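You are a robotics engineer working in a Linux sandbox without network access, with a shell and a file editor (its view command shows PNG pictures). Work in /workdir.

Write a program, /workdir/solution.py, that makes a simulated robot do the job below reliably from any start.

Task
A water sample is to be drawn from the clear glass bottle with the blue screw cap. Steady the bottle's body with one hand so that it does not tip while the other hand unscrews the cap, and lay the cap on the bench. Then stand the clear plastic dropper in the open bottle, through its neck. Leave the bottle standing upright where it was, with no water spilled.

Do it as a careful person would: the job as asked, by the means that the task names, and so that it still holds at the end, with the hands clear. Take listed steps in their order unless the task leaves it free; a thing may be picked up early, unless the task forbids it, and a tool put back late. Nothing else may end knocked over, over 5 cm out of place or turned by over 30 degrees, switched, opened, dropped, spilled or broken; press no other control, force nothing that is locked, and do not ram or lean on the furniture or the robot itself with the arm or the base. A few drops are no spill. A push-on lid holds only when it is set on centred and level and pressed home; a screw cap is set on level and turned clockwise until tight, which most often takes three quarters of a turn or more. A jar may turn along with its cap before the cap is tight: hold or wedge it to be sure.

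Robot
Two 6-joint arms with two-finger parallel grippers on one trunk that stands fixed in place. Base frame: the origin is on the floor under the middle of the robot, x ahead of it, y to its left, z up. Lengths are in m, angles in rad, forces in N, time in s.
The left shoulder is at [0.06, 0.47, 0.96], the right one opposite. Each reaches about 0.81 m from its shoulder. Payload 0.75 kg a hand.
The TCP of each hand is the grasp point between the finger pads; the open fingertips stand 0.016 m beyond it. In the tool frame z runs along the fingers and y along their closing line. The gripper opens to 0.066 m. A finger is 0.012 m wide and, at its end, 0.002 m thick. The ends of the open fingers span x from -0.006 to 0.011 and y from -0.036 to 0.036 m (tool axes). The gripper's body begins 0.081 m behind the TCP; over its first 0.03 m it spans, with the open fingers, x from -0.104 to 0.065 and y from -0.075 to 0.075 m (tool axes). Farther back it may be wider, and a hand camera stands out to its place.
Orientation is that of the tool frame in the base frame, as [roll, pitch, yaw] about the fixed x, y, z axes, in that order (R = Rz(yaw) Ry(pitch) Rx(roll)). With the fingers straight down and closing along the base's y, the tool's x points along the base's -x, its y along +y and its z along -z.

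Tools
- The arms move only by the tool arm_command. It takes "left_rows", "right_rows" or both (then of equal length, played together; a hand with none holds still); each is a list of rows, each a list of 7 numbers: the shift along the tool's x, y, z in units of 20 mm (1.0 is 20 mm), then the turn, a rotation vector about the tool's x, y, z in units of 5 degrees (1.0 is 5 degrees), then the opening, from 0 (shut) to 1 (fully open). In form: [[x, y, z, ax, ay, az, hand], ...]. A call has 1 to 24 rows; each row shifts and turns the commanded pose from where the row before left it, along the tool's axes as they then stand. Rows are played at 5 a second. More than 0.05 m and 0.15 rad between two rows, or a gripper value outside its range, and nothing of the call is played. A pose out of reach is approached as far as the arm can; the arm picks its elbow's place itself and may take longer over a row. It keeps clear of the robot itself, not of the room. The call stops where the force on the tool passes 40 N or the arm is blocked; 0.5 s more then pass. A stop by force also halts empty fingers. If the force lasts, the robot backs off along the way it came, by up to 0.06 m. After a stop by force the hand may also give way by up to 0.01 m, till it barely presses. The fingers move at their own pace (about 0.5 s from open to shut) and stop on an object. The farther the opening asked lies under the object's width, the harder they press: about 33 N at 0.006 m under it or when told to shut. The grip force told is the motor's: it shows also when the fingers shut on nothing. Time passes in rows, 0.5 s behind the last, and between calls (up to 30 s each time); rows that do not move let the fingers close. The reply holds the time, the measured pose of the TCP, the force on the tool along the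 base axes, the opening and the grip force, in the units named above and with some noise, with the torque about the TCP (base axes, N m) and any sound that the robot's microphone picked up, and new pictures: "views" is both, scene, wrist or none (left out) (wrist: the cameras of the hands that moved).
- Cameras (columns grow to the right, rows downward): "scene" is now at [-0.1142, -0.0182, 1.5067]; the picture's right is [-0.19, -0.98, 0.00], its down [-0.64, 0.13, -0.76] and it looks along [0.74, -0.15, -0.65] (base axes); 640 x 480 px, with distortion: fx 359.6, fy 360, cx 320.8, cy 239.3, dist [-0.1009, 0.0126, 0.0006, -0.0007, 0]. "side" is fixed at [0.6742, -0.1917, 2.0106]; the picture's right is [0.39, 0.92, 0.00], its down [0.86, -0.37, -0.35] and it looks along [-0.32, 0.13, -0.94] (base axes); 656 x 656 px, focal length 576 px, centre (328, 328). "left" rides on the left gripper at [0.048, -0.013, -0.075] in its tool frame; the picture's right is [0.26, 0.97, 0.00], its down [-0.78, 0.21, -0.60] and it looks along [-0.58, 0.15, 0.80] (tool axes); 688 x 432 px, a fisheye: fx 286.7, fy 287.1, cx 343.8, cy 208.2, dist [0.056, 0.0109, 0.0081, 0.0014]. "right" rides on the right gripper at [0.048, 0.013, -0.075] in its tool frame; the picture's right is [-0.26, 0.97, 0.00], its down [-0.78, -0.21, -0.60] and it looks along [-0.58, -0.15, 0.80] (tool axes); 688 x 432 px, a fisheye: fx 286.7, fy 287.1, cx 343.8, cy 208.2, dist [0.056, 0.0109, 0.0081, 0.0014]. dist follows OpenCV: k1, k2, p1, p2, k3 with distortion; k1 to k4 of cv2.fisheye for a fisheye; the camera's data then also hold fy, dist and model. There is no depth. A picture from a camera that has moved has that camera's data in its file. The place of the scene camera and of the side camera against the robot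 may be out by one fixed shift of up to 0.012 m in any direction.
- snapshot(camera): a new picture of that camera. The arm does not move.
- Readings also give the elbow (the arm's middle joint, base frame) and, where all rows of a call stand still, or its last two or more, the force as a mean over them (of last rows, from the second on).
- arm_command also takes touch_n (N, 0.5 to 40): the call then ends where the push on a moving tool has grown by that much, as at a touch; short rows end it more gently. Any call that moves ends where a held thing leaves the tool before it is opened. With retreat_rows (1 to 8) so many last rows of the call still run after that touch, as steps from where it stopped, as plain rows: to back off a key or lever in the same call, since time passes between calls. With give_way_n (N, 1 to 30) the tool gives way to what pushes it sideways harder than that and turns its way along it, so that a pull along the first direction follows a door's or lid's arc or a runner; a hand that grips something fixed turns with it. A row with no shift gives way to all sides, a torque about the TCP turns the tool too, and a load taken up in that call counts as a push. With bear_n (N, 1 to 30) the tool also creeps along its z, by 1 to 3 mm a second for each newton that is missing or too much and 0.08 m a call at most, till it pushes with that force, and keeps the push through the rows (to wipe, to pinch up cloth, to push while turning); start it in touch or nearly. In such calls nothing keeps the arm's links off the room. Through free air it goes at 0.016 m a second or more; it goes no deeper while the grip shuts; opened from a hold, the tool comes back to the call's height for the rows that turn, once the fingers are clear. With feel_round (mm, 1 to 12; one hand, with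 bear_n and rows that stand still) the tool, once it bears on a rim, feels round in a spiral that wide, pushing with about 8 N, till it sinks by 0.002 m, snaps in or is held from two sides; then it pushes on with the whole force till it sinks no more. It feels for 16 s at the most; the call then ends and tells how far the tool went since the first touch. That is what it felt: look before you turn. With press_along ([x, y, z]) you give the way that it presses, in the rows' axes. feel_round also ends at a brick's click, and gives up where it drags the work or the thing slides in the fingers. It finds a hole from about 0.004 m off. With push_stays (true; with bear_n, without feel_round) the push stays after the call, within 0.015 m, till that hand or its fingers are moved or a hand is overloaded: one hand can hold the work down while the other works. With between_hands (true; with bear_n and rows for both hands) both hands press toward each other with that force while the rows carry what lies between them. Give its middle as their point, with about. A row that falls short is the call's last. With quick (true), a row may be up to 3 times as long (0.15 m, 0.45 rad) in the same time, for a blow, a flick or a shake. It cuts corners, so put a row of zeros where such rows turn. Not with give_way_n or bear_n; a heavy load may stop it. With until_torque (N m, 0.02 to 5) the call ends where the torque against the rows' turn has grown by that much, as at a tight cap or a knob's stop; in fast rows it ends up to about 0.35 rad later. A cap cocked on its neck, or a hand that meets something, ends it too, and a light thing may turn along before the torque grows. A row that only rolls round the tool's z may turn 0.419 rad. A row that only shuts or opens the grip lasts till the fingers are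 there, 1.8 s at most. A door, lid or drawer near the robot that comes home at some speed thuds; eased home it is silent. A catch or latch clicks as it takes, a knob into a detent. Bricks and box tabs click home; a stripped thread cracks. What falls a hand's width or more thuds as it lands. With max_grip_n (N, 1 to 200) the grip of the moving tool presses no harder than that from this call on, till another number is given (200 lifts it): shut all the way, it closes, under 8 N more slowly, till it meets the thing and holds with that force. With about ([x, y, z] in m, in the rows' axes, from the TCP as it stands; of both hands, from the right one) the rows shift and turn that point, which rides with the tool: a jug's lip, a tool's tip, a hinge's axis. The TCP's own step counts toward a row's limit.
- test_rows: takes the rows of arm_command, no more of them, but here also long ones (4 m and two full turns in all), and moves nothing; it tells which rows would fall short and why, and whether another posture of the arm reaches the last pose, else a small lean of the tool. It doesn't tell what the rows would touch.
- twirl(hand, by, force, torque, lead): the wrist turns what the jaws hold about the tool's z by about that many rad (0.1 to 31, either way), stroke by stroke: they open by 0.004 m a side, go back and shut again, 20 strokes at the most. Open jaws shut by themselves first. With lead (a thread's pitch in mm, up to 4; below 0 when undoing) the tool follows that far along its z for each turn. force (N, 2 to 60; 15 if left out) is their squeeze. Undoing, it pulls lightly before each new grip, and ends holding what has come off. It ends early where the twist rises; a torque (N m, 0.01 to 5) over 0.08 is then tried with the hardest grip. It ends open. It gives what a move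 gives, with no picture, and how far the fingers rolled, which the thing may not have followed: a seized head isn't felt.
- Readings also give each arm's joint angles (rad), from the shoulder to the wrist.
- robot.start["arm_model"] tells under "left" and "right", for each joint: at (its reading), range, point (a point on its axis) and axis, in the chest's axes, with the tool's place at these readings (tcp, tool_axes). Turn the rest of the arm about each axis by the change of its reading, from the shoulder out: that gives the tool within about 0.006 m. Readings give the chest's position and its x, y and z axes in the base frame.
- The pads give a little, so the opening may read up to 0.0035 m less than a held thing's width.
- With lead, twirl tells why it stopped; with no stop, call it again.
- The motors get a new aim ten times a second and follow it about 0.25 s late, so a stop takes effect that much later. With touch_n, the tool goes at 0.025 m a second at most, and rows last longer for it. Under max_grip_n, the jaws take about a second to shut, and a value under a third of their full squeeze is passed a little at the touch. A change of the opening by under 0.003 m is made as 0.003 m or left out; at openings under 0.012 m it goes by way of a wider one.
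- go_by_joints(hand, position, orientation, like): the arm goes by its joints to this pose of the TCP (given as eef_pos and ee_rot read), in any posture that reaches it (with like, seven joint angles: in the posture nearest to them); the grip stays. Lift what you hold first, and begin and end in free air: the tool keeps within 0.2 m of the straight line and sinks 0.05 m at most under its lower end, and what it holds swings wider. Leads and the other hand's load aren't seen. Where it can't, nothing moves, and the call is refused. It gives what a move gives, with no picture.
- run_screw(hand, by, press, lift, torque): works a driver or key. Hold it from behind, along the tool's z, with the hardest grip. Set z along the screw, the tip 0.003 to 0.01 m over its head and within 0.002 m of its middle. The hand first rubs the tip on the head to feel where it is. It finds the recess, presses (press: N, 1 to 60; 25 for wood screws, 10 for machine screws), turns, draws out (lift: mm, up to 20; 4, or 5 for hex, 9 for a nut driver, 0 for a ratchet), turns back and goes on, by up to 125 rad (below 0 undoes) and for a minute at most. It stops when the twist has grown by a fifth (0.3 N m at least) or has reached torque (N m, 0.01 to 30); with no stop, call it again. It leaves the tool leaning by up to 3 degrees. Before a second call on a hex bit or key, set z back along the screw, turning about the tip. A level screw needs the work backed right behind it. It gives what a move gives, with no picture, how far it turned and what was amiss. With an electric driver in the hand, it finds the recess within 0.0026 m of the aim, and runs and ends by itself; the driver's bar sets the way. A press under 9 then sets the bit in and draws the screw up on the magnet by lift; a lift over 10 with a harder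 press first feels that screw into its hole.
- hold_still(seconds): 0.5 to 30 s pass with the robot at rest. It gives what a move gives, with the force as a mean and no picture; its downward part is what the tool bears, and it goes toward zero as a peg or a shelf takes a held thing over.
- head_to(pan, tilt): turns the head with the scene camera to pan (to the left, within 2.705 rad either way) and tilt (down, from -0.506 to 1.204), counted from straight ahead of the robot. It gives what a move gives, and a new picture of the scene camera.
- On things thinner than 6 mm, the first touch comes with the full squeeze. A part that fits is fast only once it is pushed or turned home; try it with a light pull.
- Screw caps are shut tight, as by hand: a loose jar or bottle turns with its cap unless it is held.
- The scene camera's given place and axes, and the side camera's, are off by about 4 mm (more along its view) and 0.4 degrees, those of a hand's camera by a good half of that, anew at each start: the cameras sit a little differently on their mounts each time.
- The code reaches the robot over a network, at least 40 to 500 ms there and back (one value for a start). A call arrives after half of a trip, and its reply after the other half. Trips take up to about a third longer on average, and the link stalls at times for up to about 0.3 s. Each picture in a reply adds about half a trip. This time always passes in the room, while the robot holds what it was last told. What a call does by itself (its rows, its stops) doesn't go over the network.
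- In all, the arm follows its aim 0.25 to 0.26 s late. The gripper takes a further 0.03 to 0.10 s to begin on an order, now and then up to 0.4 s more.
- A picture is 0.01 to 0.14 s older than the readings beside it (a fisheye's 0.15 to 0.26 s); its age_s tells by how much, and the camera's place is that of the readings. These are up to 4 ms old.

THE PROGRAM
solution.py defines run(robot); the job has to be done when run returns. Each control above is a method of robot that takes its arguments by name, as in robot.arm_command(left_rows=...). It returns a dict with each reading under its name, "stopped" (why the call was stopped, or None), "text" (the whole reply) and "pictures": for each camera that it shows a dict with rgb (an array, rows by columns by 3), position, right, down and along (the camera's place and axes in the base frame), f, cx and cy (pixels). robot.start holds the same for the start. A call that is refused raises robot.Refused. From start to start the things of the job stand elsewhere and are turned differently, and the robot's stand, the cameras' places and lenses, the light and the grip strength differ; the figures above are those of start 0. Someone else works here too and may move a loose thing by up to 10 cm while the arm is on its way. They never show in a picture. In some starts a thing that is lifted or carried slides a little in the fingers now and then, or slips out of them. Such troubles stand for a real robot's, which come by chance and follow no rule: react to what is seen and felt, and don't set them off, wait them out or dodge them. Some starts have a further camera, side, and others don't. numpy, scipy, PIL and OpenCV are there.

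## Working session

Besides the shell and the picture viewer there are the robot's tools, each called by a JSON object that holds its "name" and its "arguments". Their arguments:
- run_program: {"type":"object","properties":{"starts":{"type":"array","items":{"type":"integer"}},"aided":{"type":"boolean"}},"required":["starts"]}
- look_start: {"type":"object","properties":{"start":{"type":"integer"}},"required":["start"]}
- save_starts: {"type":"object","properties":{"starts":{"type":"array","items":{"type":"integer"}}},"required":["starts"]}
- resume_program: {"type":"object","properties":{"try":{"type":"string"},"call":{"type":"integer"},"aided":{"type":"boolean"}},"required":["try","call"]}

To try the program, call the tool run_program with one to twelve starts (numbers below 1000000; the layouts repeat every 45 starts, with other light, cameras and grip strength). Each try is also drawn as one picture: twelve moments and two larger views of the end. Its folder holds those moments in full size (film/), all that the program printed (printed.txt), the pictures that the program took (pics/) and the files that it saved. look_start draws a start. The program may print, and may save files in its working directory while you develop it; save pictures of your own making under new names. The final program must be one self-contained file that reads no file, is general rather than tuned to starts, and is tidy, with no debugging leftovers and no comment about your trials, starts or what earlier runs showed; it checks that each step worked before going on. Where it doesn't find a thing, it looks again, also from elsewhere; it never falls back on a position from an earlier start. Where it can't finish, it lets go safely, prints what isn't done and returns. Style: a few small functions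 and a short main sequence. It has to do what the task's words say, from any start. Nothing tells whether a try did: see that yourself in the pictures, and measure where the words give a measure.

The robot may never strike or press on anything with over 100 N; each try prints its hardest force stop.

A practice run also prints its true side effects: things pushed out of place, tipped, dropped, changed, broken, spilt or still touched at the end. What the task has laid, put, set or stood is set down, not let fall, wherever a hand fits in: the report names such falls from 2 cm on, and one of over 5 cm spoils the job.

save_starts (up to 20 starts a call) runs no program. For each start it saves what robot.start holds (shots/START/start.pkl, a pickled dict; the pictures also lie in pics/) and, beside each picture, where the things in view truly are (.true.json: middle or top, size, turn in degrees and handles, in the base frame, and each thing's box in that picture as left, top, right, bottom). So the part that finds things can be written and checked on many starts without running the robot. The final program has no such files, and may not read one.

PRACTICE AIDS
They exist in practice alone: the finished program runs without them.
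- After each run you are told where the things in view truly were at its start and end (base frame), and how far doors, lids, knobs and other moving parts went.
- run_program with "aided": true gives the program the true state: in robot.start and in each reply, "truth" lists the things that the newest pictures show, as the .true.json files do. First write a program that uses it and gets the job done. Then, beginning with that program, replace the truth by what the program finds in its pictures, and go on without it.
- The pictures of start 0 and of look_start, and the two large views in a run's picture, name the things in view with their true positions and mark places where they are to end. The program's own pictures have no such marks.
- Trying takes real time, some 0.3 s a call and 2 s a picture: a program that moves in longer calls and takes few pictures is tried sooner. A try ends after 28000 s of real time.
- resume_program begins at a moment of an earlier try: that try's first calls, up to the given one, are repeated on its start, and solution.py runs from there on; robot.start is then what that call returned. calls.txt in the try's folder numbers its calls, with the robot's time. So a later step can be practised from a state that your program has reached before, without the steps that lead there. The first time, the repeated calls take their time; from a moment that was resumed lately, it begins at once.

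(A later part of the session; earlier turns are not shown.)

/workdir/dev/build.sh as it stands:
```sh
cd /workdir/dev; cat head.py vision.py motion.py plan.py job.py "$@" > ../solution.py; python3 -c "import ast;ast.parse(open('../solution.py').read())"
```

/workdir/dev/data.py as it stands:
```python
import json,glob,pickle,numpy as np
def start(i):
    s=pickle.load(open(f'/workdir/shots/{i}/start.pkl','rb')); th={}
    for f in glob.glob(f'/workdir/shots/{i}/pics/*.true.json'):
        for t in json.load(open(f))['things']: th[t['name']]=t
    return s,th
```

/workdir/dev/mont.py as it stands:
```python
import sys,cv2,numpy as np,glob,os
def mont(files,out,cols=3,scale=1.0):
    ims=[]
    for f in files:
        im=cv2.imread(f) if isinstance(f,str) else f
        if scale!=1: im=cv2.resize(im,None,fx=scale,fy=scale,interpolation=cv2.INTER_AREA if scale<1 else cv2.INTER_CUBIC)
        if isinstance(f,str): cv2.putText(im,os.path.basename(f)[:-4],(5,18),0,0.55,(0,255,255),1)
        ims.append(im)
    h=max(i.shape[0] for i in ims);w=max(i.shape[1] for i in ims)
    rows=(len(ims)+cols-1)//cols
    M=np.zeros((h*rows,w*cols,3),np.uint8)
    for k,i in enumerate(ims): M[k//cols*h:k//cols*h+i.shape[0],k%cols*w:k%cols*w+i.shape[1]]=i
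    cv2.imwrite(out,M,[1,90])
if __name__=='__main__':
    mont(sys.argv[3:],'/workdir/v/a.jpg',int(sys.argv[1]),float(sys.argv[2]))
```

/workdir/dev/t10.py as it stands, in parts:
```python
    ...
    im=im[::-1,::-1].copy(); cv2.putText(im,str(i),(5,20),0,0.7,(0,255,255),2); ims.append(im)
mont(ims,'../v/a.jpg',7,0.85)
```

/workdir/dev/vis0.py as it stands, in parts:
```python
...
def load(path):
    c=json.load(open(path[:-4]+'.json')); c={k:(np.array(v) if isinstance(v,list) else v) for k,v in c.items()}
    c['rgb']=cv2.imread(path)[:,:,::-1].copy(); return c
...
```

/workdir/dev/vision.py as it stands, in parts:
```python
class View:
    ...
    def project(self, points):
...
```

{"name": "run_program", "arguments": {"starts": [1,2,0], "aided": true}}

```text
start 1: the program crashed; ended at 146 s after 77 calls; force stops 0; side effects: dropper is still touched; picture: runs/008_start1/film.png
truly, at the start (base frame, m): lab bottle middle [0.506, 0.038, 0.978], turned 149.0 degrees; dropper middle [0.416, -0.122, 0.917], turned 160.0 degrees; bench scale tare button middle [0.534, 0.495, 0.929], slid to -0.0 (shut 0.0, open 0.002); sampling spoon middle [0.586, 0.374, 0.914], turned 5.0 degrees; bench scale middle [0.62, 0.55, 0.919], turned -90.0 degrees; nail brush middle [0.58, 0.28, 0.927], turned 0.0 degrees; soil core middle [0.562, 0.742, 0.939], turned -91.0 degrees
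truly, at the end (base frame, m): lab bottle middle [0.5, 0.033, 0.978], turned 143.0 degrees; dropper middle [0.36, -0.159, 1.089], turned 161.0 degrees; bench scale tare button middle [0.534, 0.495, 0.929], slid to -0.0 (shut 0.0, open 0.002); ink pad middle [0.69, -0.17, 0.916], turned -96.0 degrees; cap middle [0.435, 0.159, 0.923], turned -177.0 degrees; sampling spoon middle [0.586, 0.374, 0.914], turned 5.0 degrees; bench scale middle [0.62, 0.55, 0.919], turned -90.0 degrees; nail brush middle [0.58, 0.28, 0.927], turned 0.0 degrees; rubber stamp middle [0.73, 0.03, 0.948], turned -80.0 degrees; sponge middle [0.57, 0.18, 0.926]; soil core middle [0.562, 0.742, 0.939], turned -91.0 degrees
truly, parts that move: bench scale tare button slides from 0 (shut) to 2 (open) mm: -0 at the start, -0 to -0 on the way, -0 at the end
-4] t 129.0
      dq [-4.  2. 18. -2.  2.  7.]
   dropper score 0.72
[65]   dropper (array([ 0.422, -0.12 ,  0.916]), 162) dropper [0.416, -0.122, 0.917] yaw 160.0 tilt 0;
[67] r mv [ 0.48  -0.149  0.984] err [ 0.7  0.9 -1. ] [ 0.  -0.   0.1] w 0.066 F [4 2 6] b [  1 -23  -6   2   1  -1] t 133.7
   dropper score 0.71
[68]   dropper (array([ 0.42 , -0.122,  0.916]), 162) dropper [0.416, -0.122, 0.917] yaw 160.0 tilt 0;
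[69]   r grip 0.036 -> 0.036
[70] r mv [ 0.48  -0.144  0.941] err [-0.7 -0.7 -0.1] [-0.2  0.3  0.1] w 0.036 F [6 3 7] b [  2 -24  -3   2  -8   0] t 137.0
[72] r mv [ 0.48  -0.141  0.929] err [-0.3  1.9  9.4] [ 0.9 -0.5  0. ] w 0.0364 F [ 9  6 21] b [  2 -24  -3   2  -8   0] t 139.0
[73]   r grip 0.000 -> 0.0114
[74] r mv [ 0.48  -0.142  0.966] err [-0.6  1.2  0.5] [ 0.2 -0.1  0.3] w 0.0114 F [-5 -4 -8] b [  2 -23  -5   0  -5   4] t 142.4
[76] r mv [ 0.425 -0.186  1.098] err [-0.5  0.2  1.6] [ 0.1 -0.1 -0.3] w 0.0117 F [ -3   0 -11] b [  0 -21  -3   1  -6  -2] t 145.7
Traceback (most recent call last):
  File "solution.py", line 811, in run
    try: _run(robot)
         ~~~~^^^^^^^
  File "solution.py", line 775, in run
    job.stand_dropper()
    ~~~~~~~~~~~~~~~~~^^
  File "solution.py", line 739, in stand_dropper
    arm.travel(posture(arm, insert_poses(arm, self.bottle, lean, swing))[1] - [0, 0.2, 0, 0, 0, 0])
    ~~~~~~~~~~^^^^^^^^^^^^^^^^^^^^^^^^^^^^^^^^^^^^^^^^^^^^^^^^^^^^^^^^^^^^^^^^^^^^^^^^^^^^^^^^^^^^^
  File "solution.py", line 800, in g
    r=f(self,*a,**k); after(self,r,*a,**k); return r
  File "solution.py", line 403, in travel
    reply = self.rig.call("go_by_joints", hand=self.name, position=p.tolist(),
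  File "solution.py", line 786, in call
    r=_call(self,tool,**k); LOG.append((tool,k,{a:b for a,b in r.items() if a!='pictures'}))
  File "solution.py", line 258, in call
    reply = getattr(self.robot, tool)(**arguments)
Refused: it found no way there; nothing moved

start 2: the program crashed; ended at 33 s after 24 calls; force stops 0; side effects: none; picture: runs/008_start2/film.png
truly, at the start (base frame, m): lab bottle middle [0.569, -0.119, 0.978], turned 94.0 degrees; dropper middle [0.499, -0.015, 0.917], turned 24.0 degrees; bench scale tare button middle [0.534, 0.395, 0.929], slid to -0.0 (shut 0.0, open 0.002); soil core middle [0.562, 0.642, 0.939], turned -91.0 degrees; bench scale middle [0.62, 0.45, 0.919], turned -90.0 degrees; soil core middle [0.562, 0.72, 0.939], turned -98.0 degrees; soil core middle [0.638, 0.642, 0.939], turned -70.0 degrees; sampling spoon middle [0.586, 0.274, 0.914], turned 5.0 degrees
truly, at the end (base frame, m): lab bottle middle [0.59, -0.099, 0.978], turned 110.0 degrees; dropper middle [0.499, -0.015, 0.917], turned 24.0 degrees; cap middle [0.59, -0.099, 1.039], turned 110.0 degrees; rubber stamp middle [0.73, -0.07, 0.948], turned -80.0 degrees; sponge middle [0.57, 0.08, 0.926]; ink pad middle [0.69, -0.27, 0.916], turned -96.0 degrees; nail brush middle [0.58, 0.18, 0.927], turned 0.0 degrees; bench scale tare button middle [0.534, 0.395, 0.929], slid to -0.0 (shut 0.0, open 0.002); soil bowl middle [0.82, 0.15, 0.946], turned -90.0 degrees; soil core middle [0.562, 0.642, 0.939], turned -91.0 degrees; mortar middle [0.95, -0.08, 0.955], turned -90.0 degrees; bench scale middle [0.62, 0.45, 0.919], turned -90.0 degrees; sampling spoon middle [0.586, 0.274, 0.914], turned 5.0 degrees; pestle middle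 [0.95, -0.22, 0.929], turned 0.0 degrees; soil core middle [0.562, 0.72, 0.939], turned -98.0 degrees; soil core middle [0.638, 0.642, 0.939], turned -70.0 degrees
truly, parts that move: bench scale tare button slides from 0 (shut) to 2 (open) mm: -0 at the start, -0 to -0 on the way, -0 at the end
   dropper score 0.47
[2]   dropper (array([ 0.5  , -0.022,  0.916]), 24) dropper [0.499, -0.015, 0.917] yaw 24.0 tilt 0;
[ 0.43  -0.17   1.039] right left
[3]   r grip 0.066 -> 0.066
[4] r travel [ 0.442 -0.224  1.12 ]  w 0.066 F [2 0 8] b [  2 -18  -6   0  -6   0] t 5.7
      dq [-5. -1. -1. -1.  9.  0.]
[5]   bottle [ 0.57  -0.104  1.039] shift 4.0 twist [2.  1.4 0.1] lab bottle [0.569, -0.119, 0.978] yaw 94.0 tilt 0;
[6] r mv [ 0.482 -0.169  1.039] err [ 0.2  0.9 -0.9] [-0.1  0.3  0.2] w 0.066 F [1 2 8] b [  2 -22  -1 -15 -12  15] t 8.5
[7]   bottle [ 0.568 -0.108  1.039] shift -0.2 twist [ 1.5  0.9 -1.3] lab bottle [0.569, -0.119, 0.978] yaw 94.0 tilt 0;
[9] r mv [ 0.515 -0.146  0.982] err [ 0.6 -0.8 -0.8] [-0.2 -0.2  0. ] w 0.066 F [  1   2 -10] b [ -1 -26  -4   4  -1  -3] t 12.0
[10]   bottle [ 0.56  -0.11   1.039] shift 2.2 twist [-0.   0.4 -2.4] lab bottle [0.569, -0.119, 0.978] yaw 94.0 tilt 0;
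[12] r mv [ 0.514 -0.141  0.982] err [-0.6 -0.5 -0.7] [0.  0.1 0. ] w 0.066 F [-12 -10   0] b [  3 -21 -15   5   5  -6] t 14.7
[13] r mv [ 0.546 -0.121  0.983] err [ 1.2 -0.2 -0.3] [0.1 0.1 0.1] w 0.066 F [-14 -11   2] b [  3 -21 -15   5   5  -6] t 17.6
[14]   r grip 0.061 -> 0.0624
[15]   r grip 0.066 -> 0.066
[16] r mv [ 0.55  -0.117  0.983] err [0.5 0.4 0.1] [-0.4  0.3 -0. ] w 0.066 F [-14 -11   0] b [  3 -21 -15   5   5  -6] t 21.6
[17]   r grip 0.061 -> 0.0608
[18]   r grip 0.066 -> 0.066
[19] r mv [ 0.555 -0.113  0.984] err [0.2 0.9 0.7] [-0.2  0.1  0.5] w 0.066 F [-16 -11   1] b [  3 -21 -15   5   5  -6] t 25.7
[20]   r grip 0.061 -> 0.0616
[21]   r grip 0.066 -> 0.0656
[22] r mv [ 0.56  -0.11   0.985] err [0.3 0.5 2.3] [0.  0.2 0. ] w 0.066 F [-16 -11   0] b [  3 -21 -15   5   5  -6] t 29.9
[23]   r grip 0.061 -> 0.0592
[24]   r grip 0.066 -> 0.066
Traceback (most recent call last):
  File "solution.py", line 811, in run
    try: _run(robot)
         ~~~~^^^^^^^
  File "solution.py", line 763, in run
    job.take_bottle(carrier)
    ~~~~~~~~~~~~~~~^^^^^^^^^
  File "solution.py", line 626, in take_bottle
    raise Failure("the bottle is not in the hand")
<run_path>.Failure: the bottle is not in the hand

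start 0: the program crashed; ended at 193 s after 101 calls; force stops 0; side effects: none; picture: runs/008_start0/film.png
truly, at the start (base frame, m): lab bottle middle [0.563, -0.11, 0.978], turned 121.0 degrees; dropper middle [0.458, -0.015, 0.917], turned 115.0 degrees; bench scale tare button middle [0.534, 0.495, 0.929], slid to -0.0 (shut 0.0, open 0.002); sampling spoon middle [0.586, 0.374, 0.914], turned 5.0 degrees; bench scale middle [0.62, 0.55, 0.919], turned -90.0 degrees; nail brush middle [0.58, 0.28, 0.927], turned 0.0 degrees
truly, at the end (base frame, m): lab bottle middle [0.559, -0.113, 0.978], turned 101.0 degrees; dropper middle [0.458, -0.015, 0.917], turned 115.0 degrees; cap middle [0.352, -0.103, 0.923], turned -83.0 degrees; sponge middle [0.57, 0.18, 0.926]; rubber stamp middle [0.73, 0.03, 0.948], turned -80.0 degrees; nail brush middle [0.58, 0.28, 0.927], turned 0.0 degrees; ink pad middle [0.69, -0.17, 0.916], turned -96.0 degrees
truly, parts that move: bench scale tare button slides from 0 (shut) to 2 (open) mm: -0 at the start, -0 to -0 on the way, -0 at the end
st [-0.9 -1.5  1.4] lab bottle [0.438, -0.202, 0.978] yaw 122.0 tilt 0;
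[83] r mv [ 0.399 -0.233  0.977] err [-0.4  1.3 -5.5] [-0.3  0.5  0.6] w 0.0661 F [-1  2  8] b [  2 -20  -7  15   2 -15] t 155.7
[84]   bottle [ 0.453 -0.196  1.039] shift -2.1 twist [-1.2 -1.7  0.5] lab bottle [0.438, -0.202, 0.978] yaw 122.0 tilt 0;
[87] r mv [ 0.407 -0.228  0.988] err [-0.5 -0.2  5.1] [ 0.3 -0.4 -0.1] w 0.0661 F [ 9 10 -7] b [-3 -4 -6 -3 -7  3] t 160.3
[88] r mv [ 0.439 -0.208  0.978] err [ 1.5 -0.4 -4.7] [ 0.2  0.3 -0.2] w 0.0661 F [-11  -6   6] b [-3 -4 -6 -3 -7  3] t 163.5
[89]   r grip 0.061 -> 0.0635
[90]   r grip 0.066 -> 0.0661
[91] r mv [ 0.442 -0.205  0.982] err [-0.1 -1.4 -1. ] [-0.  -0.1  0. ] w 0.0661 F [-3 -1 -8] b [-3 -4 -6 -3 -7  3] t 169.2
[92]   r grip 0.061 -> 0.065
[93]   r grip 0.000 -> 0.0646
[94] r mv [ 0.539 -0.124  0.982] err [ 2.3 -1.4 -1. ] [ 0.2 -0.3 -0.5] w 0.0646 F [-13 -11   5] b [-3 -4 -6 -3 -7  3] t 177.5
[95]   r grip 0.066 -> 0.0661
[96] r mv [ 0.511 -0.148  0.974] err [ 3.1 -1.4 -9.2] [-0.2  0.6 -0.5] w 0.0661 F [14  9 -5] b [  1 -26  -3 -15   1  11] t 182.3
[97] r mv [ 0.462 -0.181  1.134] err [-0.7 -2.7  4.2] [-0.4 -0.4 -0.4] w 0.0661 F [ 2 -1 -8] b [ -1 -18   1   5 -10  -2] t 185.9
[98] r travel [ 0.31  -0.473  1.146]  w 0.0661 F [ 2  1 -7] b [-4 -5 -7  3  3 -1] t 188.2
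      dq [ 6. 24. 14. -1. -7.  4.]
   dropper score 0.54
[99]   dropper (array([ 0.46 , -0.004,  0.916]), 117) dropper [0.458, -0.015, 0.917] yaw 115.0 tilt 0;
[100] l travel [0.438 0.01  1.083]  w 0.0661 F [-16  16  -8] b [  0 -21 -13  -4  -2   2] t 192.1
      dq [ 2.  2. 20.  5.  6. -5.]
   dropper score 0.34
[101]   dropper None dropper [0.458, -0.015, 0.917] yaw 115.0 tilt 0;
Traceback (most recent call last):
  File "solution.py", line 811, in run
    try: _run(robot)
         ~~~~^^^^^^^
  File "solution.py", line 775, in run
    job.stand_dropper()
    ~~~~~~~~~~~~~~~~~^^
  File "solution.py", line 735, in stand_dropper
    self.shift_dropper(dropper)
    ~~~~~~~~~~~~~~~~~~^^^^^^^^^
  File "solution.py", line 718, in shift_dropper
    dropper = self.pick_dropper(arm, dropper, grip)
  File "solution.py", line 701, in pick_dropper
    raise Failure("the dropper is not where it was seen")
<run_path>.Failure: the dropper is not where it was seen
```

```bash
cd /workdir; head -92 runs/008_start0/printed.txt | cut -c1-175; echo; grep -E "grip|bottle" runs/008_start1/printed.txt | cut -c1-150
```

```text
   dropper score 0.54
[2]   dropper (array([ 0.46 , -0.004,  0.916]), 117) dropper [0.458, -0.015, 0.917] yaw 115.0 tilt 0;
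[ 0.44  -0.19   1.039] right left
[3]   r grip 0.066 -> 0.0661
[4] r travel [ 0.43  -0.202  1.119]  w 0.0661 F [ 2 -1  6] b [  0 -18  -8   1  -3   0] t 6.0
      dq [-2. -1.  1. -3.  7.  2.]
[5]   bottle [ 0.569 -0.103  1.039] shift -0.4 twist [-0.1 -1.2  2.1] lab bottle [0.563, -0.11, 0.978] yaw 121.0 tilt 0;
[7] r mv [ 0.482 -0.172  1.043] err [ 0.8 -1.8  3.3] [ 0.5 -0.4 -0.2] w 0.0661 F [ 1  3 -8] b [  0 -14 -13   1   2  -3] t 10.5
[8]   bottle [ 0.568 -0.104  1.039] shift -1.9 twist [-0.7 -1.5  1.4] lab bottle [0.563, -0.11, 0.978] yaw 121.0 tilt 0;
[11] r mv [ 0.517 -0.142  0.982] err [ 0.9  0.7 -1.3] [0.1 0.2 0.2] w 0.0661 F [-12  -7   1] b [ -2 -23  -8   9   0  -9] t 16.0
[12]   bottle [ 0.558 -0.107  1.039] shift 0.3 twist [-2.1 -1.9  1.2] lab bottle [0.563, -0.11, 0.978] yaw 121.0 tilt 0;
[14] r mv [ 0.514 -0.139  0.984] err [-0.3  0.7  1.3] [-0.4  0.1  0. ] w 0.0661 F [  1  -1 -11] b [  2 -19  -6   4  -9   0] t 19.3
[15] r mv [ 0.544 -0.119  0.982] err [ 0.7 -0.4 -1.5] [ 0.1  0.2 -0.1] w 0.0661 F [-13 -10   2] b [  2 -19  -6   4  -9   0] t 22.3
[16]   r grip 0.061 -> 0.0653
[17]   r grip 0.000 -> 0.0652
[19] r mv [ 0.419 -0.204  0.982] err [ 0.6  2.5 -1.4] [0.2 0.1 0.2] w 0.0652 F [13  8 -7] b [  2 -19  -6   4  -9   0] t 32.2
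[20]   r grip 0.066 -> 0.0661
[21] r mv [ 0.39  -0.224  0.989] err [1.5 1.8 5.7] [ 0.9 -0.5  0.1] w 0.0661 F [10  8 -8] b [  3 -15   1  15  -3 -15] t 36.0
[22] r mv [ 0.342 -0.26   1.129] err [-2.5 -0.7 -0.8] [0.4 0.3 0.6] w 0.0661 F [ 2  4 -8] b [ 11  -7  -7 -13  -3  11] t 39.4
[23] r travel [ 0.306 -0.476  1.155]  w 0.0661 F [ -9   1 -10] b [ -2 -16  -7   1   3   3] t 41.7
      dq [ 4. -3. 14.  1. -7. -0.]
[24]   l grip 0.066 -> 0.0661
[25] l travel [ 0.356 -0.037  1.11 ]  w 0.0661 F [-11  17  -8] b [ -1 -23 -10   0  -3   0] t 45.2
      dq [ 4.  4. 17. -2.  7.  2.]
[26]   bottle [ 0.441 -0.164  1.039] shift -18.3 twist [ 0.7 -5.6 -1.6] lab bottle [0.439, -0.194, 0.978] yaw 124.0 tilt 0;
[28] l mv [ 0.384 -0.071  1.039] err [-0.3 -0.5 -0.7] [-0.1  0.  -0. ] w 0.0661 F [ 1 -2  7] b [  2 -23  -9   0   2   6] t 49.0
[29]   bottle [ 0.457 -0.195  1.039] shift -12.9 twist [-0.9 -5.7 -2. ] lab bottle [0.439, -0.194, 0.978] yaw 124.0 tilt 0;
[31] l mv [ 0.424 -0.14   0.983] err [ 0.2 -1.1 -0.3] [-0.3 -0.3  0. ] w 0.0661 F [-11  18   1] b [  0 -23  -9 -15   3  15] t 53.3
[32]   bottle [ 0.452 -0.186  1.039] shift -8.4 twist [ 0.3 -6.  -2.5] lab bottle [0.439, -0.194, 0.978] yaw 124.0 tilt 0;
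[33] l mv [ 0.424 -0.138  0.982] err [ 0.1  0.  -1.4] [ 0.1  0.  -0. ] w 0.0661 F [ 3 -4  6] b [  0 -25 -10   7   3  -7] t 55.1
[34] l mv [ 0.443 -0.169  0.982] err [ 0.1  0.4 -1.4] [0.5 0.3 0.3] w 0.0661 F [-17  26  -2] b [  0 -25 -10   7   3  -7] t 58.3
[35]   l grip 0.061 -> 0.0653
[36]   l grip 0.000 -> 0.0652
[37] r travel [ 0.395 -0.23   1.125]  w 0.0661 F [-12 -10 -10] b [  2 -18 -11   1   4  -2] t 62.8
      dq [-5. -1. 18. -2. -0. -1.]
[38]   bottle [ 0.444 -0.195  1.039] shift 1.4 twist [1.1 0.1 2.5] lab bottle [0.441, -0.197, 0.978] yaw 120.0 tilt 0;
[40] r mv [ 0.444 -0.193  1.085] err [ 0.1  1.6 -0. ] [ 0.  -0.2  0.1] w 0.0661 F [-16 -11  -9] b [ -1 -14 -18   1   4  -1] t 66.2
[41]   bottle [ 0.434 -0.195  1.039] shift -1.7 twist [1.1 1.7 2.7] lab bottle [0.441, -0.197, 0.978] yaw 120.0 tilt 0;
[44] r mv [ 0.435 -0.195  1.085] err [1.  0.4 0.3] [ 0.2  0.  -0.2] w 0.0661 F [21 15  8] b [ -2 -28  -1  -2   2   1] t 75.8
[45]   bottle [ 0.438 -0.191  1.039] shift -2.1 twist [1.5 0.8 2.7] lab bottle [0.441, -0.198, 0.978] yaw 120.0 tilt 0;
[46] r mv [ 0.435 -0.194  1.045] err [-0.9 -0.8 -0.9] [-0.1  0.1 -0.3] w 0.0661 F [14 10  3] b [ -2 -25  -9  -1   5  -4] t 78.2
[47]   r grip 0.000 -> 0.0455
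[49]   r grip 0.066 -> 0.0655
[51]   r grip 0.000 -> 0.0446
[53]   r grip 0.066 -> 0.0655
[55]   r grip 0.000 -> 0.0445
[57]   r grip 0.066 -> 0.0661
[59]   r grip 0.000 -> 0.0448
[61] r mv [ 0.435 -0.198  1.068] err [-0.1  0.1  1.2] [-0.1  0.1  0.1] w 0.0448 F [-16 -13 -11] b [ -2 -25  -9  -1   5  -4] t 109.9
[62] r mv [ 0.433 -0.198  1.1  ] err [-1.3 -0.3  1.1] [-0.   0.   0.4] w 0.0448 F [-20 -13 -13] b [ -2 -21 -12  -2   3   2] t 112.1
[63] r mv [ 0.345 -0.265  1.121] err [-0.6 -2.5  2.4] [ 0.2 -0.2 -0.3] w 0.0448 F [14 10 10] b [  3 -12 -14  -2   2   2] t 114.9
[64]   l grip 0.066 -> 0.0661
[65] l mv [ 0.421 -0.14   0.977] err [ 0.7  0.2 -5.6] [0.8 0.6 0.1] w 0.0661 F [ 14 -24  -3] b [  0 -33  -3   2 -13  -1] t 119.1
[66] l mv [ 0.395 -0.09   1.133] err [2.1 2.1 2.9] [-0.7 -0.5  0.2] w 0.0661 F [-14  25 -15] b [ -1 -18 -28   1  11  -2] t 122.7
[67] l travel [0.327 0.469 1.145]  w 0.0661 F [12 -2  8] b [ 2 -5 -4  0  2 -4] t 124.8
      dq [-4. 24. -3. -2. -5.  1.]
[68] r mv [ 0.332 -0.122  1.096] err [ 0.8  1.9 -4.4] [-0.3  0.2  0.1] w 0.0448 F [-12 -16 -12] b [  2 -22 -15  -2   6   2] t 127.6
[69] r mv [ 0.35  -0.099  0.952] err [-0.4  0.6  1.6] [-0.2  0.2  0.1] w 0.0445 F [0 1 6] b [  1 -25  -5  -2  -6   2] t 130.8
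[70] r mv [ 0.351 -0.099  0.932] err [ 0.6  1.  10.3] [ 0.6 -0.6 -0.2] w 0.0445 F [ 2  5 21] b [  1 -25  -5  -2  -6   2] t 133.4
[71]   r grip 0.066 -> 0.0661
[72] r mv [ 0.351 -0.101  0.969] err [ 1.5 -0.5 -1.1] [ 0.1 -0.4 -0.3] w 0.0661 F [-1  1 -8] b [  1 -22 -12   3   5  -4] t 137.2
[73] r mv [ 0.331 -0.122  1.096] err [-0.1  1.3 -4.4] [-0.3  0.3  0.2] w 0.0661 F [ -8 -11 -11] b [  1 -28 -19   3  10  -2] t 140.0
[74] r travel [ 0.303 -0.464  1.15 ]  w 0.0661 F [11  1  7] b [-1 -8 -4 -3 -2  1] t 142.0
      dq [ 3. 27. -3.  2. -2.  2.]
[75]   r grip 0.066 -> 0.0661
[76] r travel [ 0.321 -0.302  1.113]  w 0.0661 F [10  4  7] b [  0  -2  -3   2 -10   1] t 145.4
      dq [-3. 21. -4. -4. 13.  2.]
[77]   bottle [ 0.453 -0.196  1.039] shift -2.1 twist [-0.3 -1.8  1.9] lab bottle [0.438, -0.202, 0.978] yaw 122.0 tilt 0;
[79] r mv [ 0.364 -0.263  1.044] err [-0.4 -1.3  4.1] [ 0.5 -0.7 -0.2] w 0.0661 F [ 2  3 -9] b [ -6  -3 -12  15   4 -15] t 150.0
[80]   bottle [ 0.453 -0.196  1.039] shift -2.1 twist [-0.9 -1.5  1.4] lab bottle [0.438, -0.202, 0.978] yaw 122.0 tilt 0;
[83] r mv [ 0.399 -0.233  0.977] err [-0.4  1.3 -5.5] [-0.3  0.5  0.6] w 0.0661 F [-1  2  8] b [  2 -20  -7  15   2 -15] t 155.7
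[84]   bottle [ 0.453 -0.196  1.039] shift -2.1 twist [-1.2 -1.7  0.5] lab bottle [0.438, -0.202, 0.978] yaw 122.0 tilt 0;
[87] r mv [ 0.407 -0.228  0.988] err [-0.5 -0.2  5.1] [ 0.3 -0.4 -0.1] w 0.0661 F [ 9 10 -7] b [-3 -4 -6 -3 -7  3] t 160.3
[88] r mv [ 0.439 -0.208  0.978] err [ 1.5 -0.4 -4.7] [ 0.2  0.3 -0.2] w 0.0661 F [-11  -6   6] b [-3 -4 -6 -3 -7  3] t 163.5
[89]   r grip 0.061 -> 0.0635
[90]   r grip 0.066 -> 0.0661
[91] r mv [ 0.442 -0.205  0.982] err [-0.1 -1.4 -1. ] [-0.  -0.1  0. ] w 0.0661 F [-3 -1 -8] b [-3 -4 -6 -3 -7  3] t 169.2
[92]   r grip 0.061 -> 0.065
[93]   r grip 0.000 -> 0.0646
[94] r mv [ 0.539 -0.124  0.982] err [ 2.3 -1.4 -1. ] [ 0.2 -0.3 -0.5] w 0.0646 F [-13 -11   5] b [-3 -4 -6 -3 -7  3] t 177.5
[95]   r grip 0.066 -> 0.0661
[96] r mv [ 0.511 -0.148  0.974] err [ 3.1 -1.4 -9.2] [-0.2  0.6 -0.5] w 0.0661 F [14  9 -5] b [  1 -26  -3 -15   1  11] t 182.3
[97] r mv [ 0.462 -0.181  1.134] err [-0.7 -2.7  4.2] [-0.4 -0.4 -0.4] w 0.0661 F [ 2 -1 -8] b [ -1 -18   1   5 -10  -2] t 185.9
[98] r travel [ 0.31  -0.473  1.146]  w 0.0661 F [ 2  1 -7] b [-4 -5 -7  3  3 -1] t 188.2
      dq [ 6. 24. 14. -1. -7.  4.]
   dropper score 0.54
[99]   dropper (array([ 0.46 , -0.004,  0.916]), 117) dropper [0.458, -0.015, 0.917] yaw 115.0 tilt 0;
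[100] l travel [0.438 0.01  1.083]  w 0.0661 F [-16  16  -8] b [  0 -21 -13  -4  -2   2] t 192.1
      dq [ 2.  2. 20.  5.  6. -5.]
   dropper score 0.34
[101]   dropper None dropper [0.458, -0.015, 0.917] yaw 115.0 tilt 0;
Traceback (most recent call last):

[3]   r grip 0.066 -> 0.066
[5]   bottle [0.518 0.047 1.039] shift 3.7 twist [ 3.   0.9 -3. ] lab bottle [0.506, 0.038, 0.978] yaw 149.0 tilt 0;
[7]   bottle [0.517 0.041 1.039] shift -1.3 twist [ 3.3  1.  -1.8] lab bottle [0.506, 0.038, 0.978] yaw 149.0 tilt 0;
[9]   bottle [0.507 0.032 1.039] shift 0.2 twist [ 4.1  1.2 -0.3] lab bottle [0.506, 0.038, 0.978] yaw 149.0 tilt 0;
[12]   r grip 0.061 -> 0.0629
[13]   r grip 0.066 -> 0.066
[15]   r grip 0.061 -> 0.065
[16]   r grip 0.000 -> 0.065
[20]   bottle [0.349 0.087 1.039] shift 0.2 twist [ 0.2 -0.8  2.7] lab bottle [0.347, 0.087, 0.978] yaw 157.0 tilt 0;
[24]   bottle [0.35  0.087 1.039] shift -3.9 twist [-0.4 -1.1  1.6] lab bottle [0.345, 0.086, 0.978] yaw 157.0 tilt 0;
[28]   bottle [0.348 0.091 1.039] shift -3.9 twist [-0.4 -1.1  2. ] lab bottle [0.343, 0.086, 0.978] yaw 157.0 tilt 0;
[32]   l grip 0.000 -> 0.0452
[34]   l grip 0.066 -> 0.066
[36]   l grip 0.000 -> 0.0458
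[38]   l grip 0.066 -> 0.0658
[40]   l grip 0.000 -> 0.0458
[42]   l grip 0.066 -> 0.0657
[44]   l grip 0.000 -> 0.045
[52]   r grip 0.066 -> 0.066
[59]   l grip 0.066 -> 0.0655
[69]   r grip 0.036 -> 0.036
[73]   r grip 0.000 -> 0.0114
    arm.travel(posture(arm, insert_poses(arm, self.bottle, lean, swing))[1] - [0, 0.2, 0, 0, 0, 0])
```

```bash
cd /workdir/dev; python3 mont.py 3 0.9 $(ls ../runs/008_start2/pics/*right.png | tail -1) $(ls ../runs/008_start0/pics/*{left,right}.png | sort | tail -4) $(ls ../runs/008_start1/pics/*right.png | tail -4)
```

```text
(no output)
```

View /workdir/v/a.jpg

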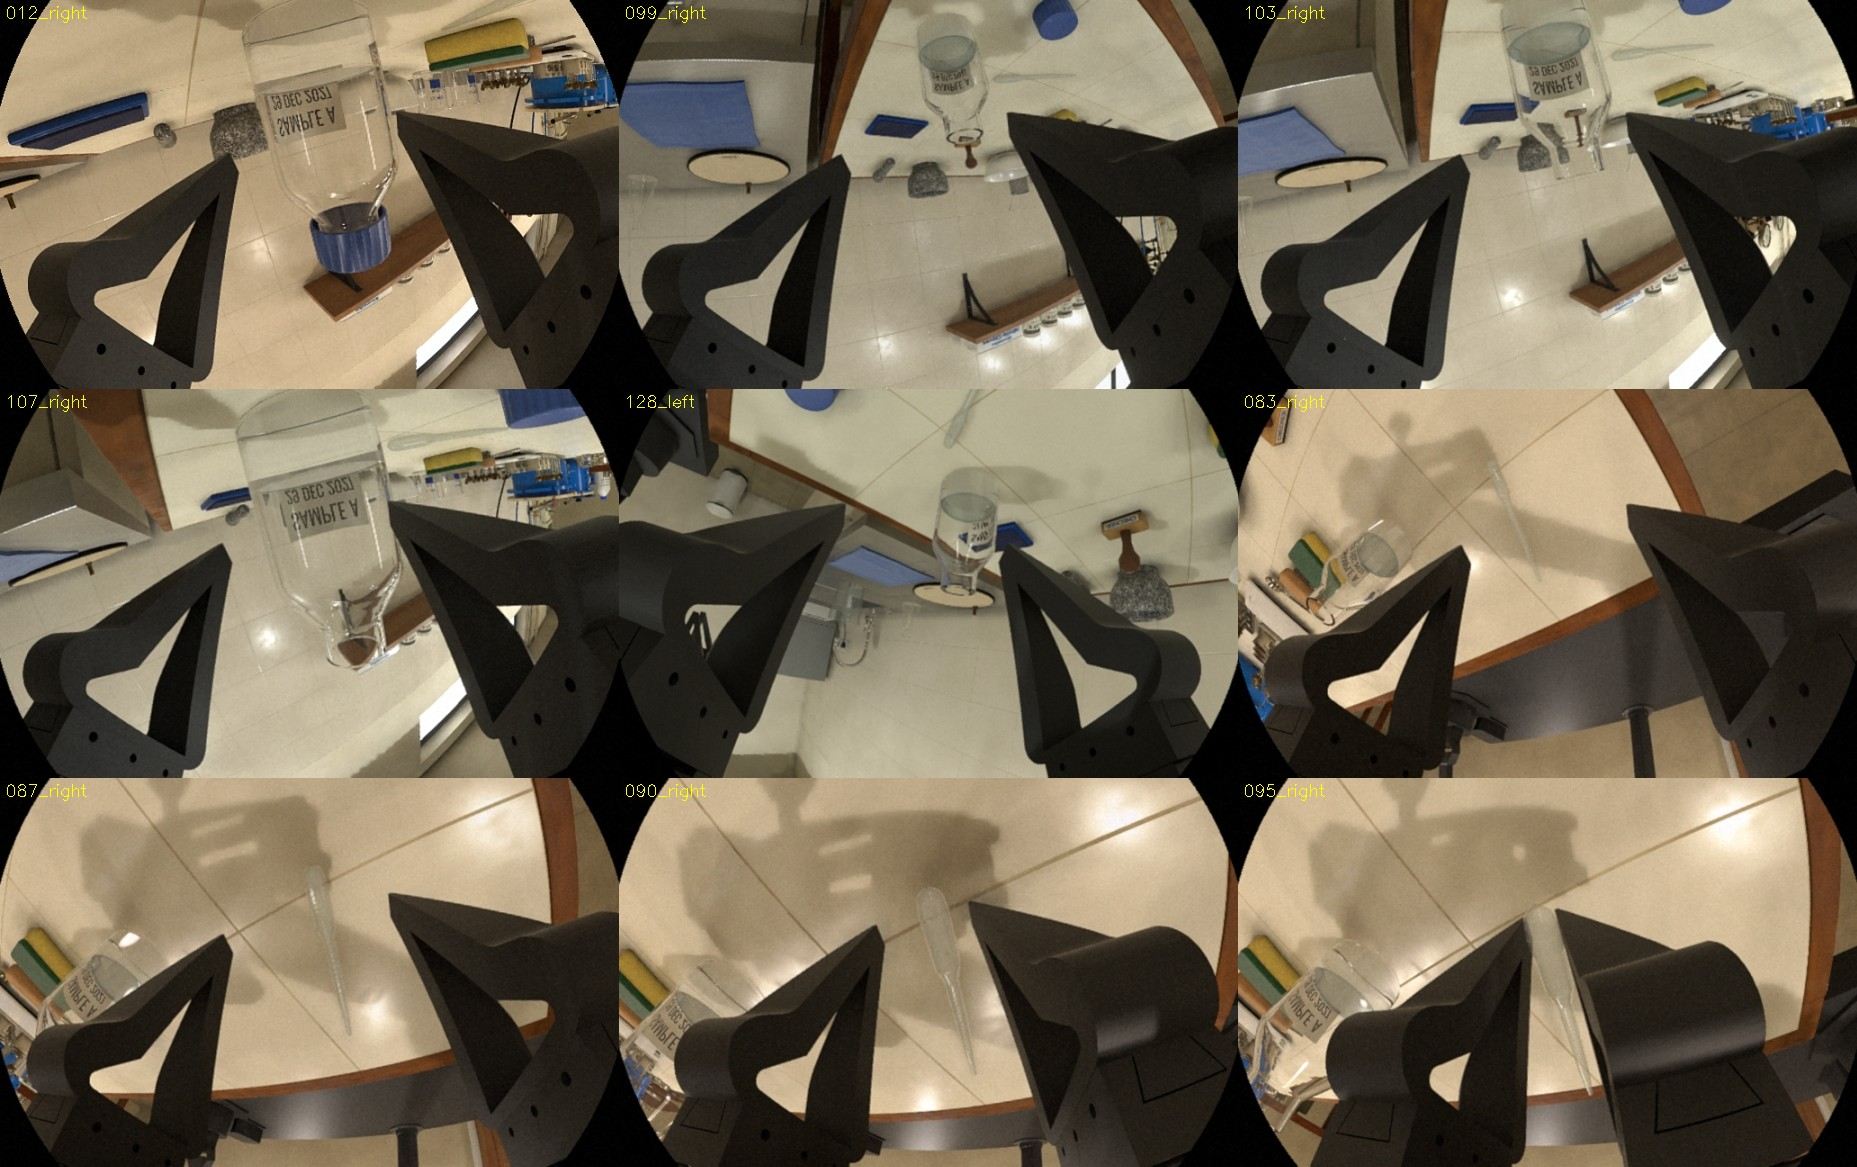

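```bash
cd /workdir; cat runs/008_start2/calls.txt | cut -c1-110 | tail -22; python3 -c "
import pickle
L,V=pickle.load(open('runs/008_start2/log.pkl','rb'))
for l in L[11:]: print(l[0],l[2].get('time'),l[2].get('right_width'),l[2].get('right_finger_force'),l[2].get('right_eef_pos'),l[2].get('right_ee_rot'))
for r in ('008_start0','008_start1'):
  L,V=pickle.load(open('runs/%s/log.pkl'%r,'rb'))
  for l in L[11:18]: print(l[0],l[2].get('time'),l[2].get('right_width'),l[2].get('right_finger_force'))
"
```

```text
3 3.6 s arm_command
4 5.7 s go_by_joints
5 5.8 s snapshot
6 8.5 s arm_command
7 8.7 s snapshot
8 10.8 s arm_command
9 12.0 s arm_command
10 12.2 s snapshot
11 13.6 s arm_command
12 14.7 s arm_command
13 17.6 s arm_command
14 19.1 s arm_command
15 20.3 s arm_command
16 21.6 s arm_command
17 23.0 s arm_command
18 24.5 s arm_command
19 25.7 s arm_command
20 27.2 s arm_command
21 28.7 s arm_command
22 29.9 s arm_command
23 31.4 s arm_command
24 32.9 s arm_command
arm_command 14.7 0.066 0.1 [0.51, -0.1346, 0.9811] [-3.135, 1.215, -2.51]
arm_command 17.6 0.066 0.0 [0.5418, -0.1145, 0.9815] [-3.14, 1.215, -2.513]
arm_command 19.1 0.0624 4.8 [0.5422, -0.1145, 0.9816] [-3.133, 1.215, -2.51]
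arm_command 20.3 0.066 0.0 [0.5429, -0.115, 0.9811] [-3.124, 1.215, -2.505]
arm_command 21.6 0.066 0.1 [0.5462, -0.1106, 0.9819] [-3.124, 1.209, -2.501]
arm_command 23.0 0.0608 0.0 [0.546, -0.1098, 0.9824] [-3.138, 1.211, -2.515]
arm_command 24.5 0.066 0.0 [0.5454, -0.1085, 0.9825] [-3.121, 1.213, -2.491]
arm_command 25.7 0.066 0.2 [0.5508, -0.1068, 0.9825] [-3.124, 1.213, -2.492]
arm_command 27.2 0.0616 2.4 [0.5517, -0.1071, 0.9828] [-3.121, 1.213, -2.495]
arm_command 28.7 0.0656 0.1 [0.5518, -0.1068, 0.9828] [-3.125, 1.213, -2.5]
arm_command 29.9 0.066 0.3 [0.556, -0.1039, 0.9841] [-3.138, 1.214, -2.513]
arm_command 31.4 0.0592 4.4 [0.5563, -0.1035, 0.9837] [3.141, 1.211, -2.517]
arm_command 32.9 0.066 0.0 [0.5567, -0.1037, 0.9819] [-3.131, 1.209, -2.51]
snapshot None None None
arm_command 17.9 0.0661 0.1
arm_command 19.3 0.0661 0.0
arm_command 22.3 0.0661 0.2
arm_command 23.7 0.0653 20.0
arm_command 25.1 0.0652 32.4
arm_command 30.7 0.0652 32.3
arm_command 16.3 0.0629 13.1
arm_command 17.5 0.066 0.1
arm_command 18.7 0.066 0.0
arm_command 20.3 0.065 31.1
arm_command 21.5 0.065 31.2
arm_command 26.9 0.0644 29.6
arm_command 28.7 0.0644 29.5
```

```bash
cd /workdir/dev; cat > t12.py <<'E'
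exec(open('head.py').read()); exec(open('vision.py').read())
from data import *
from mont import mont
ims=[]
for i in range(12):
  s,th=start(i)
  for side in('left','right'):
    v=View(s['pictures'][side]); p=np.array(s[side+'_eef_pos']); R=Rotation.from_euler('xyz',s[side+'_ee_rot']).as_matrix()
    for sg in(-1,1):
        pts=np.array([[x,sg*y,0.016] for x,y in((-0.006,0.033),(0.011,0.033),(0.011,0.036),(-0.006,0.036))])
        uv=v.project(p+pts@R.T); m=np.round(uv.mean(0))
        im=cv2.warpAffine(v.rgb[:,:,::-1].astype(np.uint8),np.array([[2.5,0,110-2.5*m[0]],[0,2.5,110-2.5*m[1]]]),(220,220),flags=cv2.INTER_CUBIC)
        im=np.clip((im/255.)**0.6*255,0,255).astype(np.uint8)
        cv2.polylines(im,[np.round((uv-m)*2.5+110).astype(np.int32)],True,(0,255,255)); cv2.putText(im,f'{i}{side[0]}',(3,15),0,0.6,(0,0,255),2); ims.append(im)
mont(ims,'../v/a.jpg',8)
E
python3 t12.py
```

```text
(no output)
```

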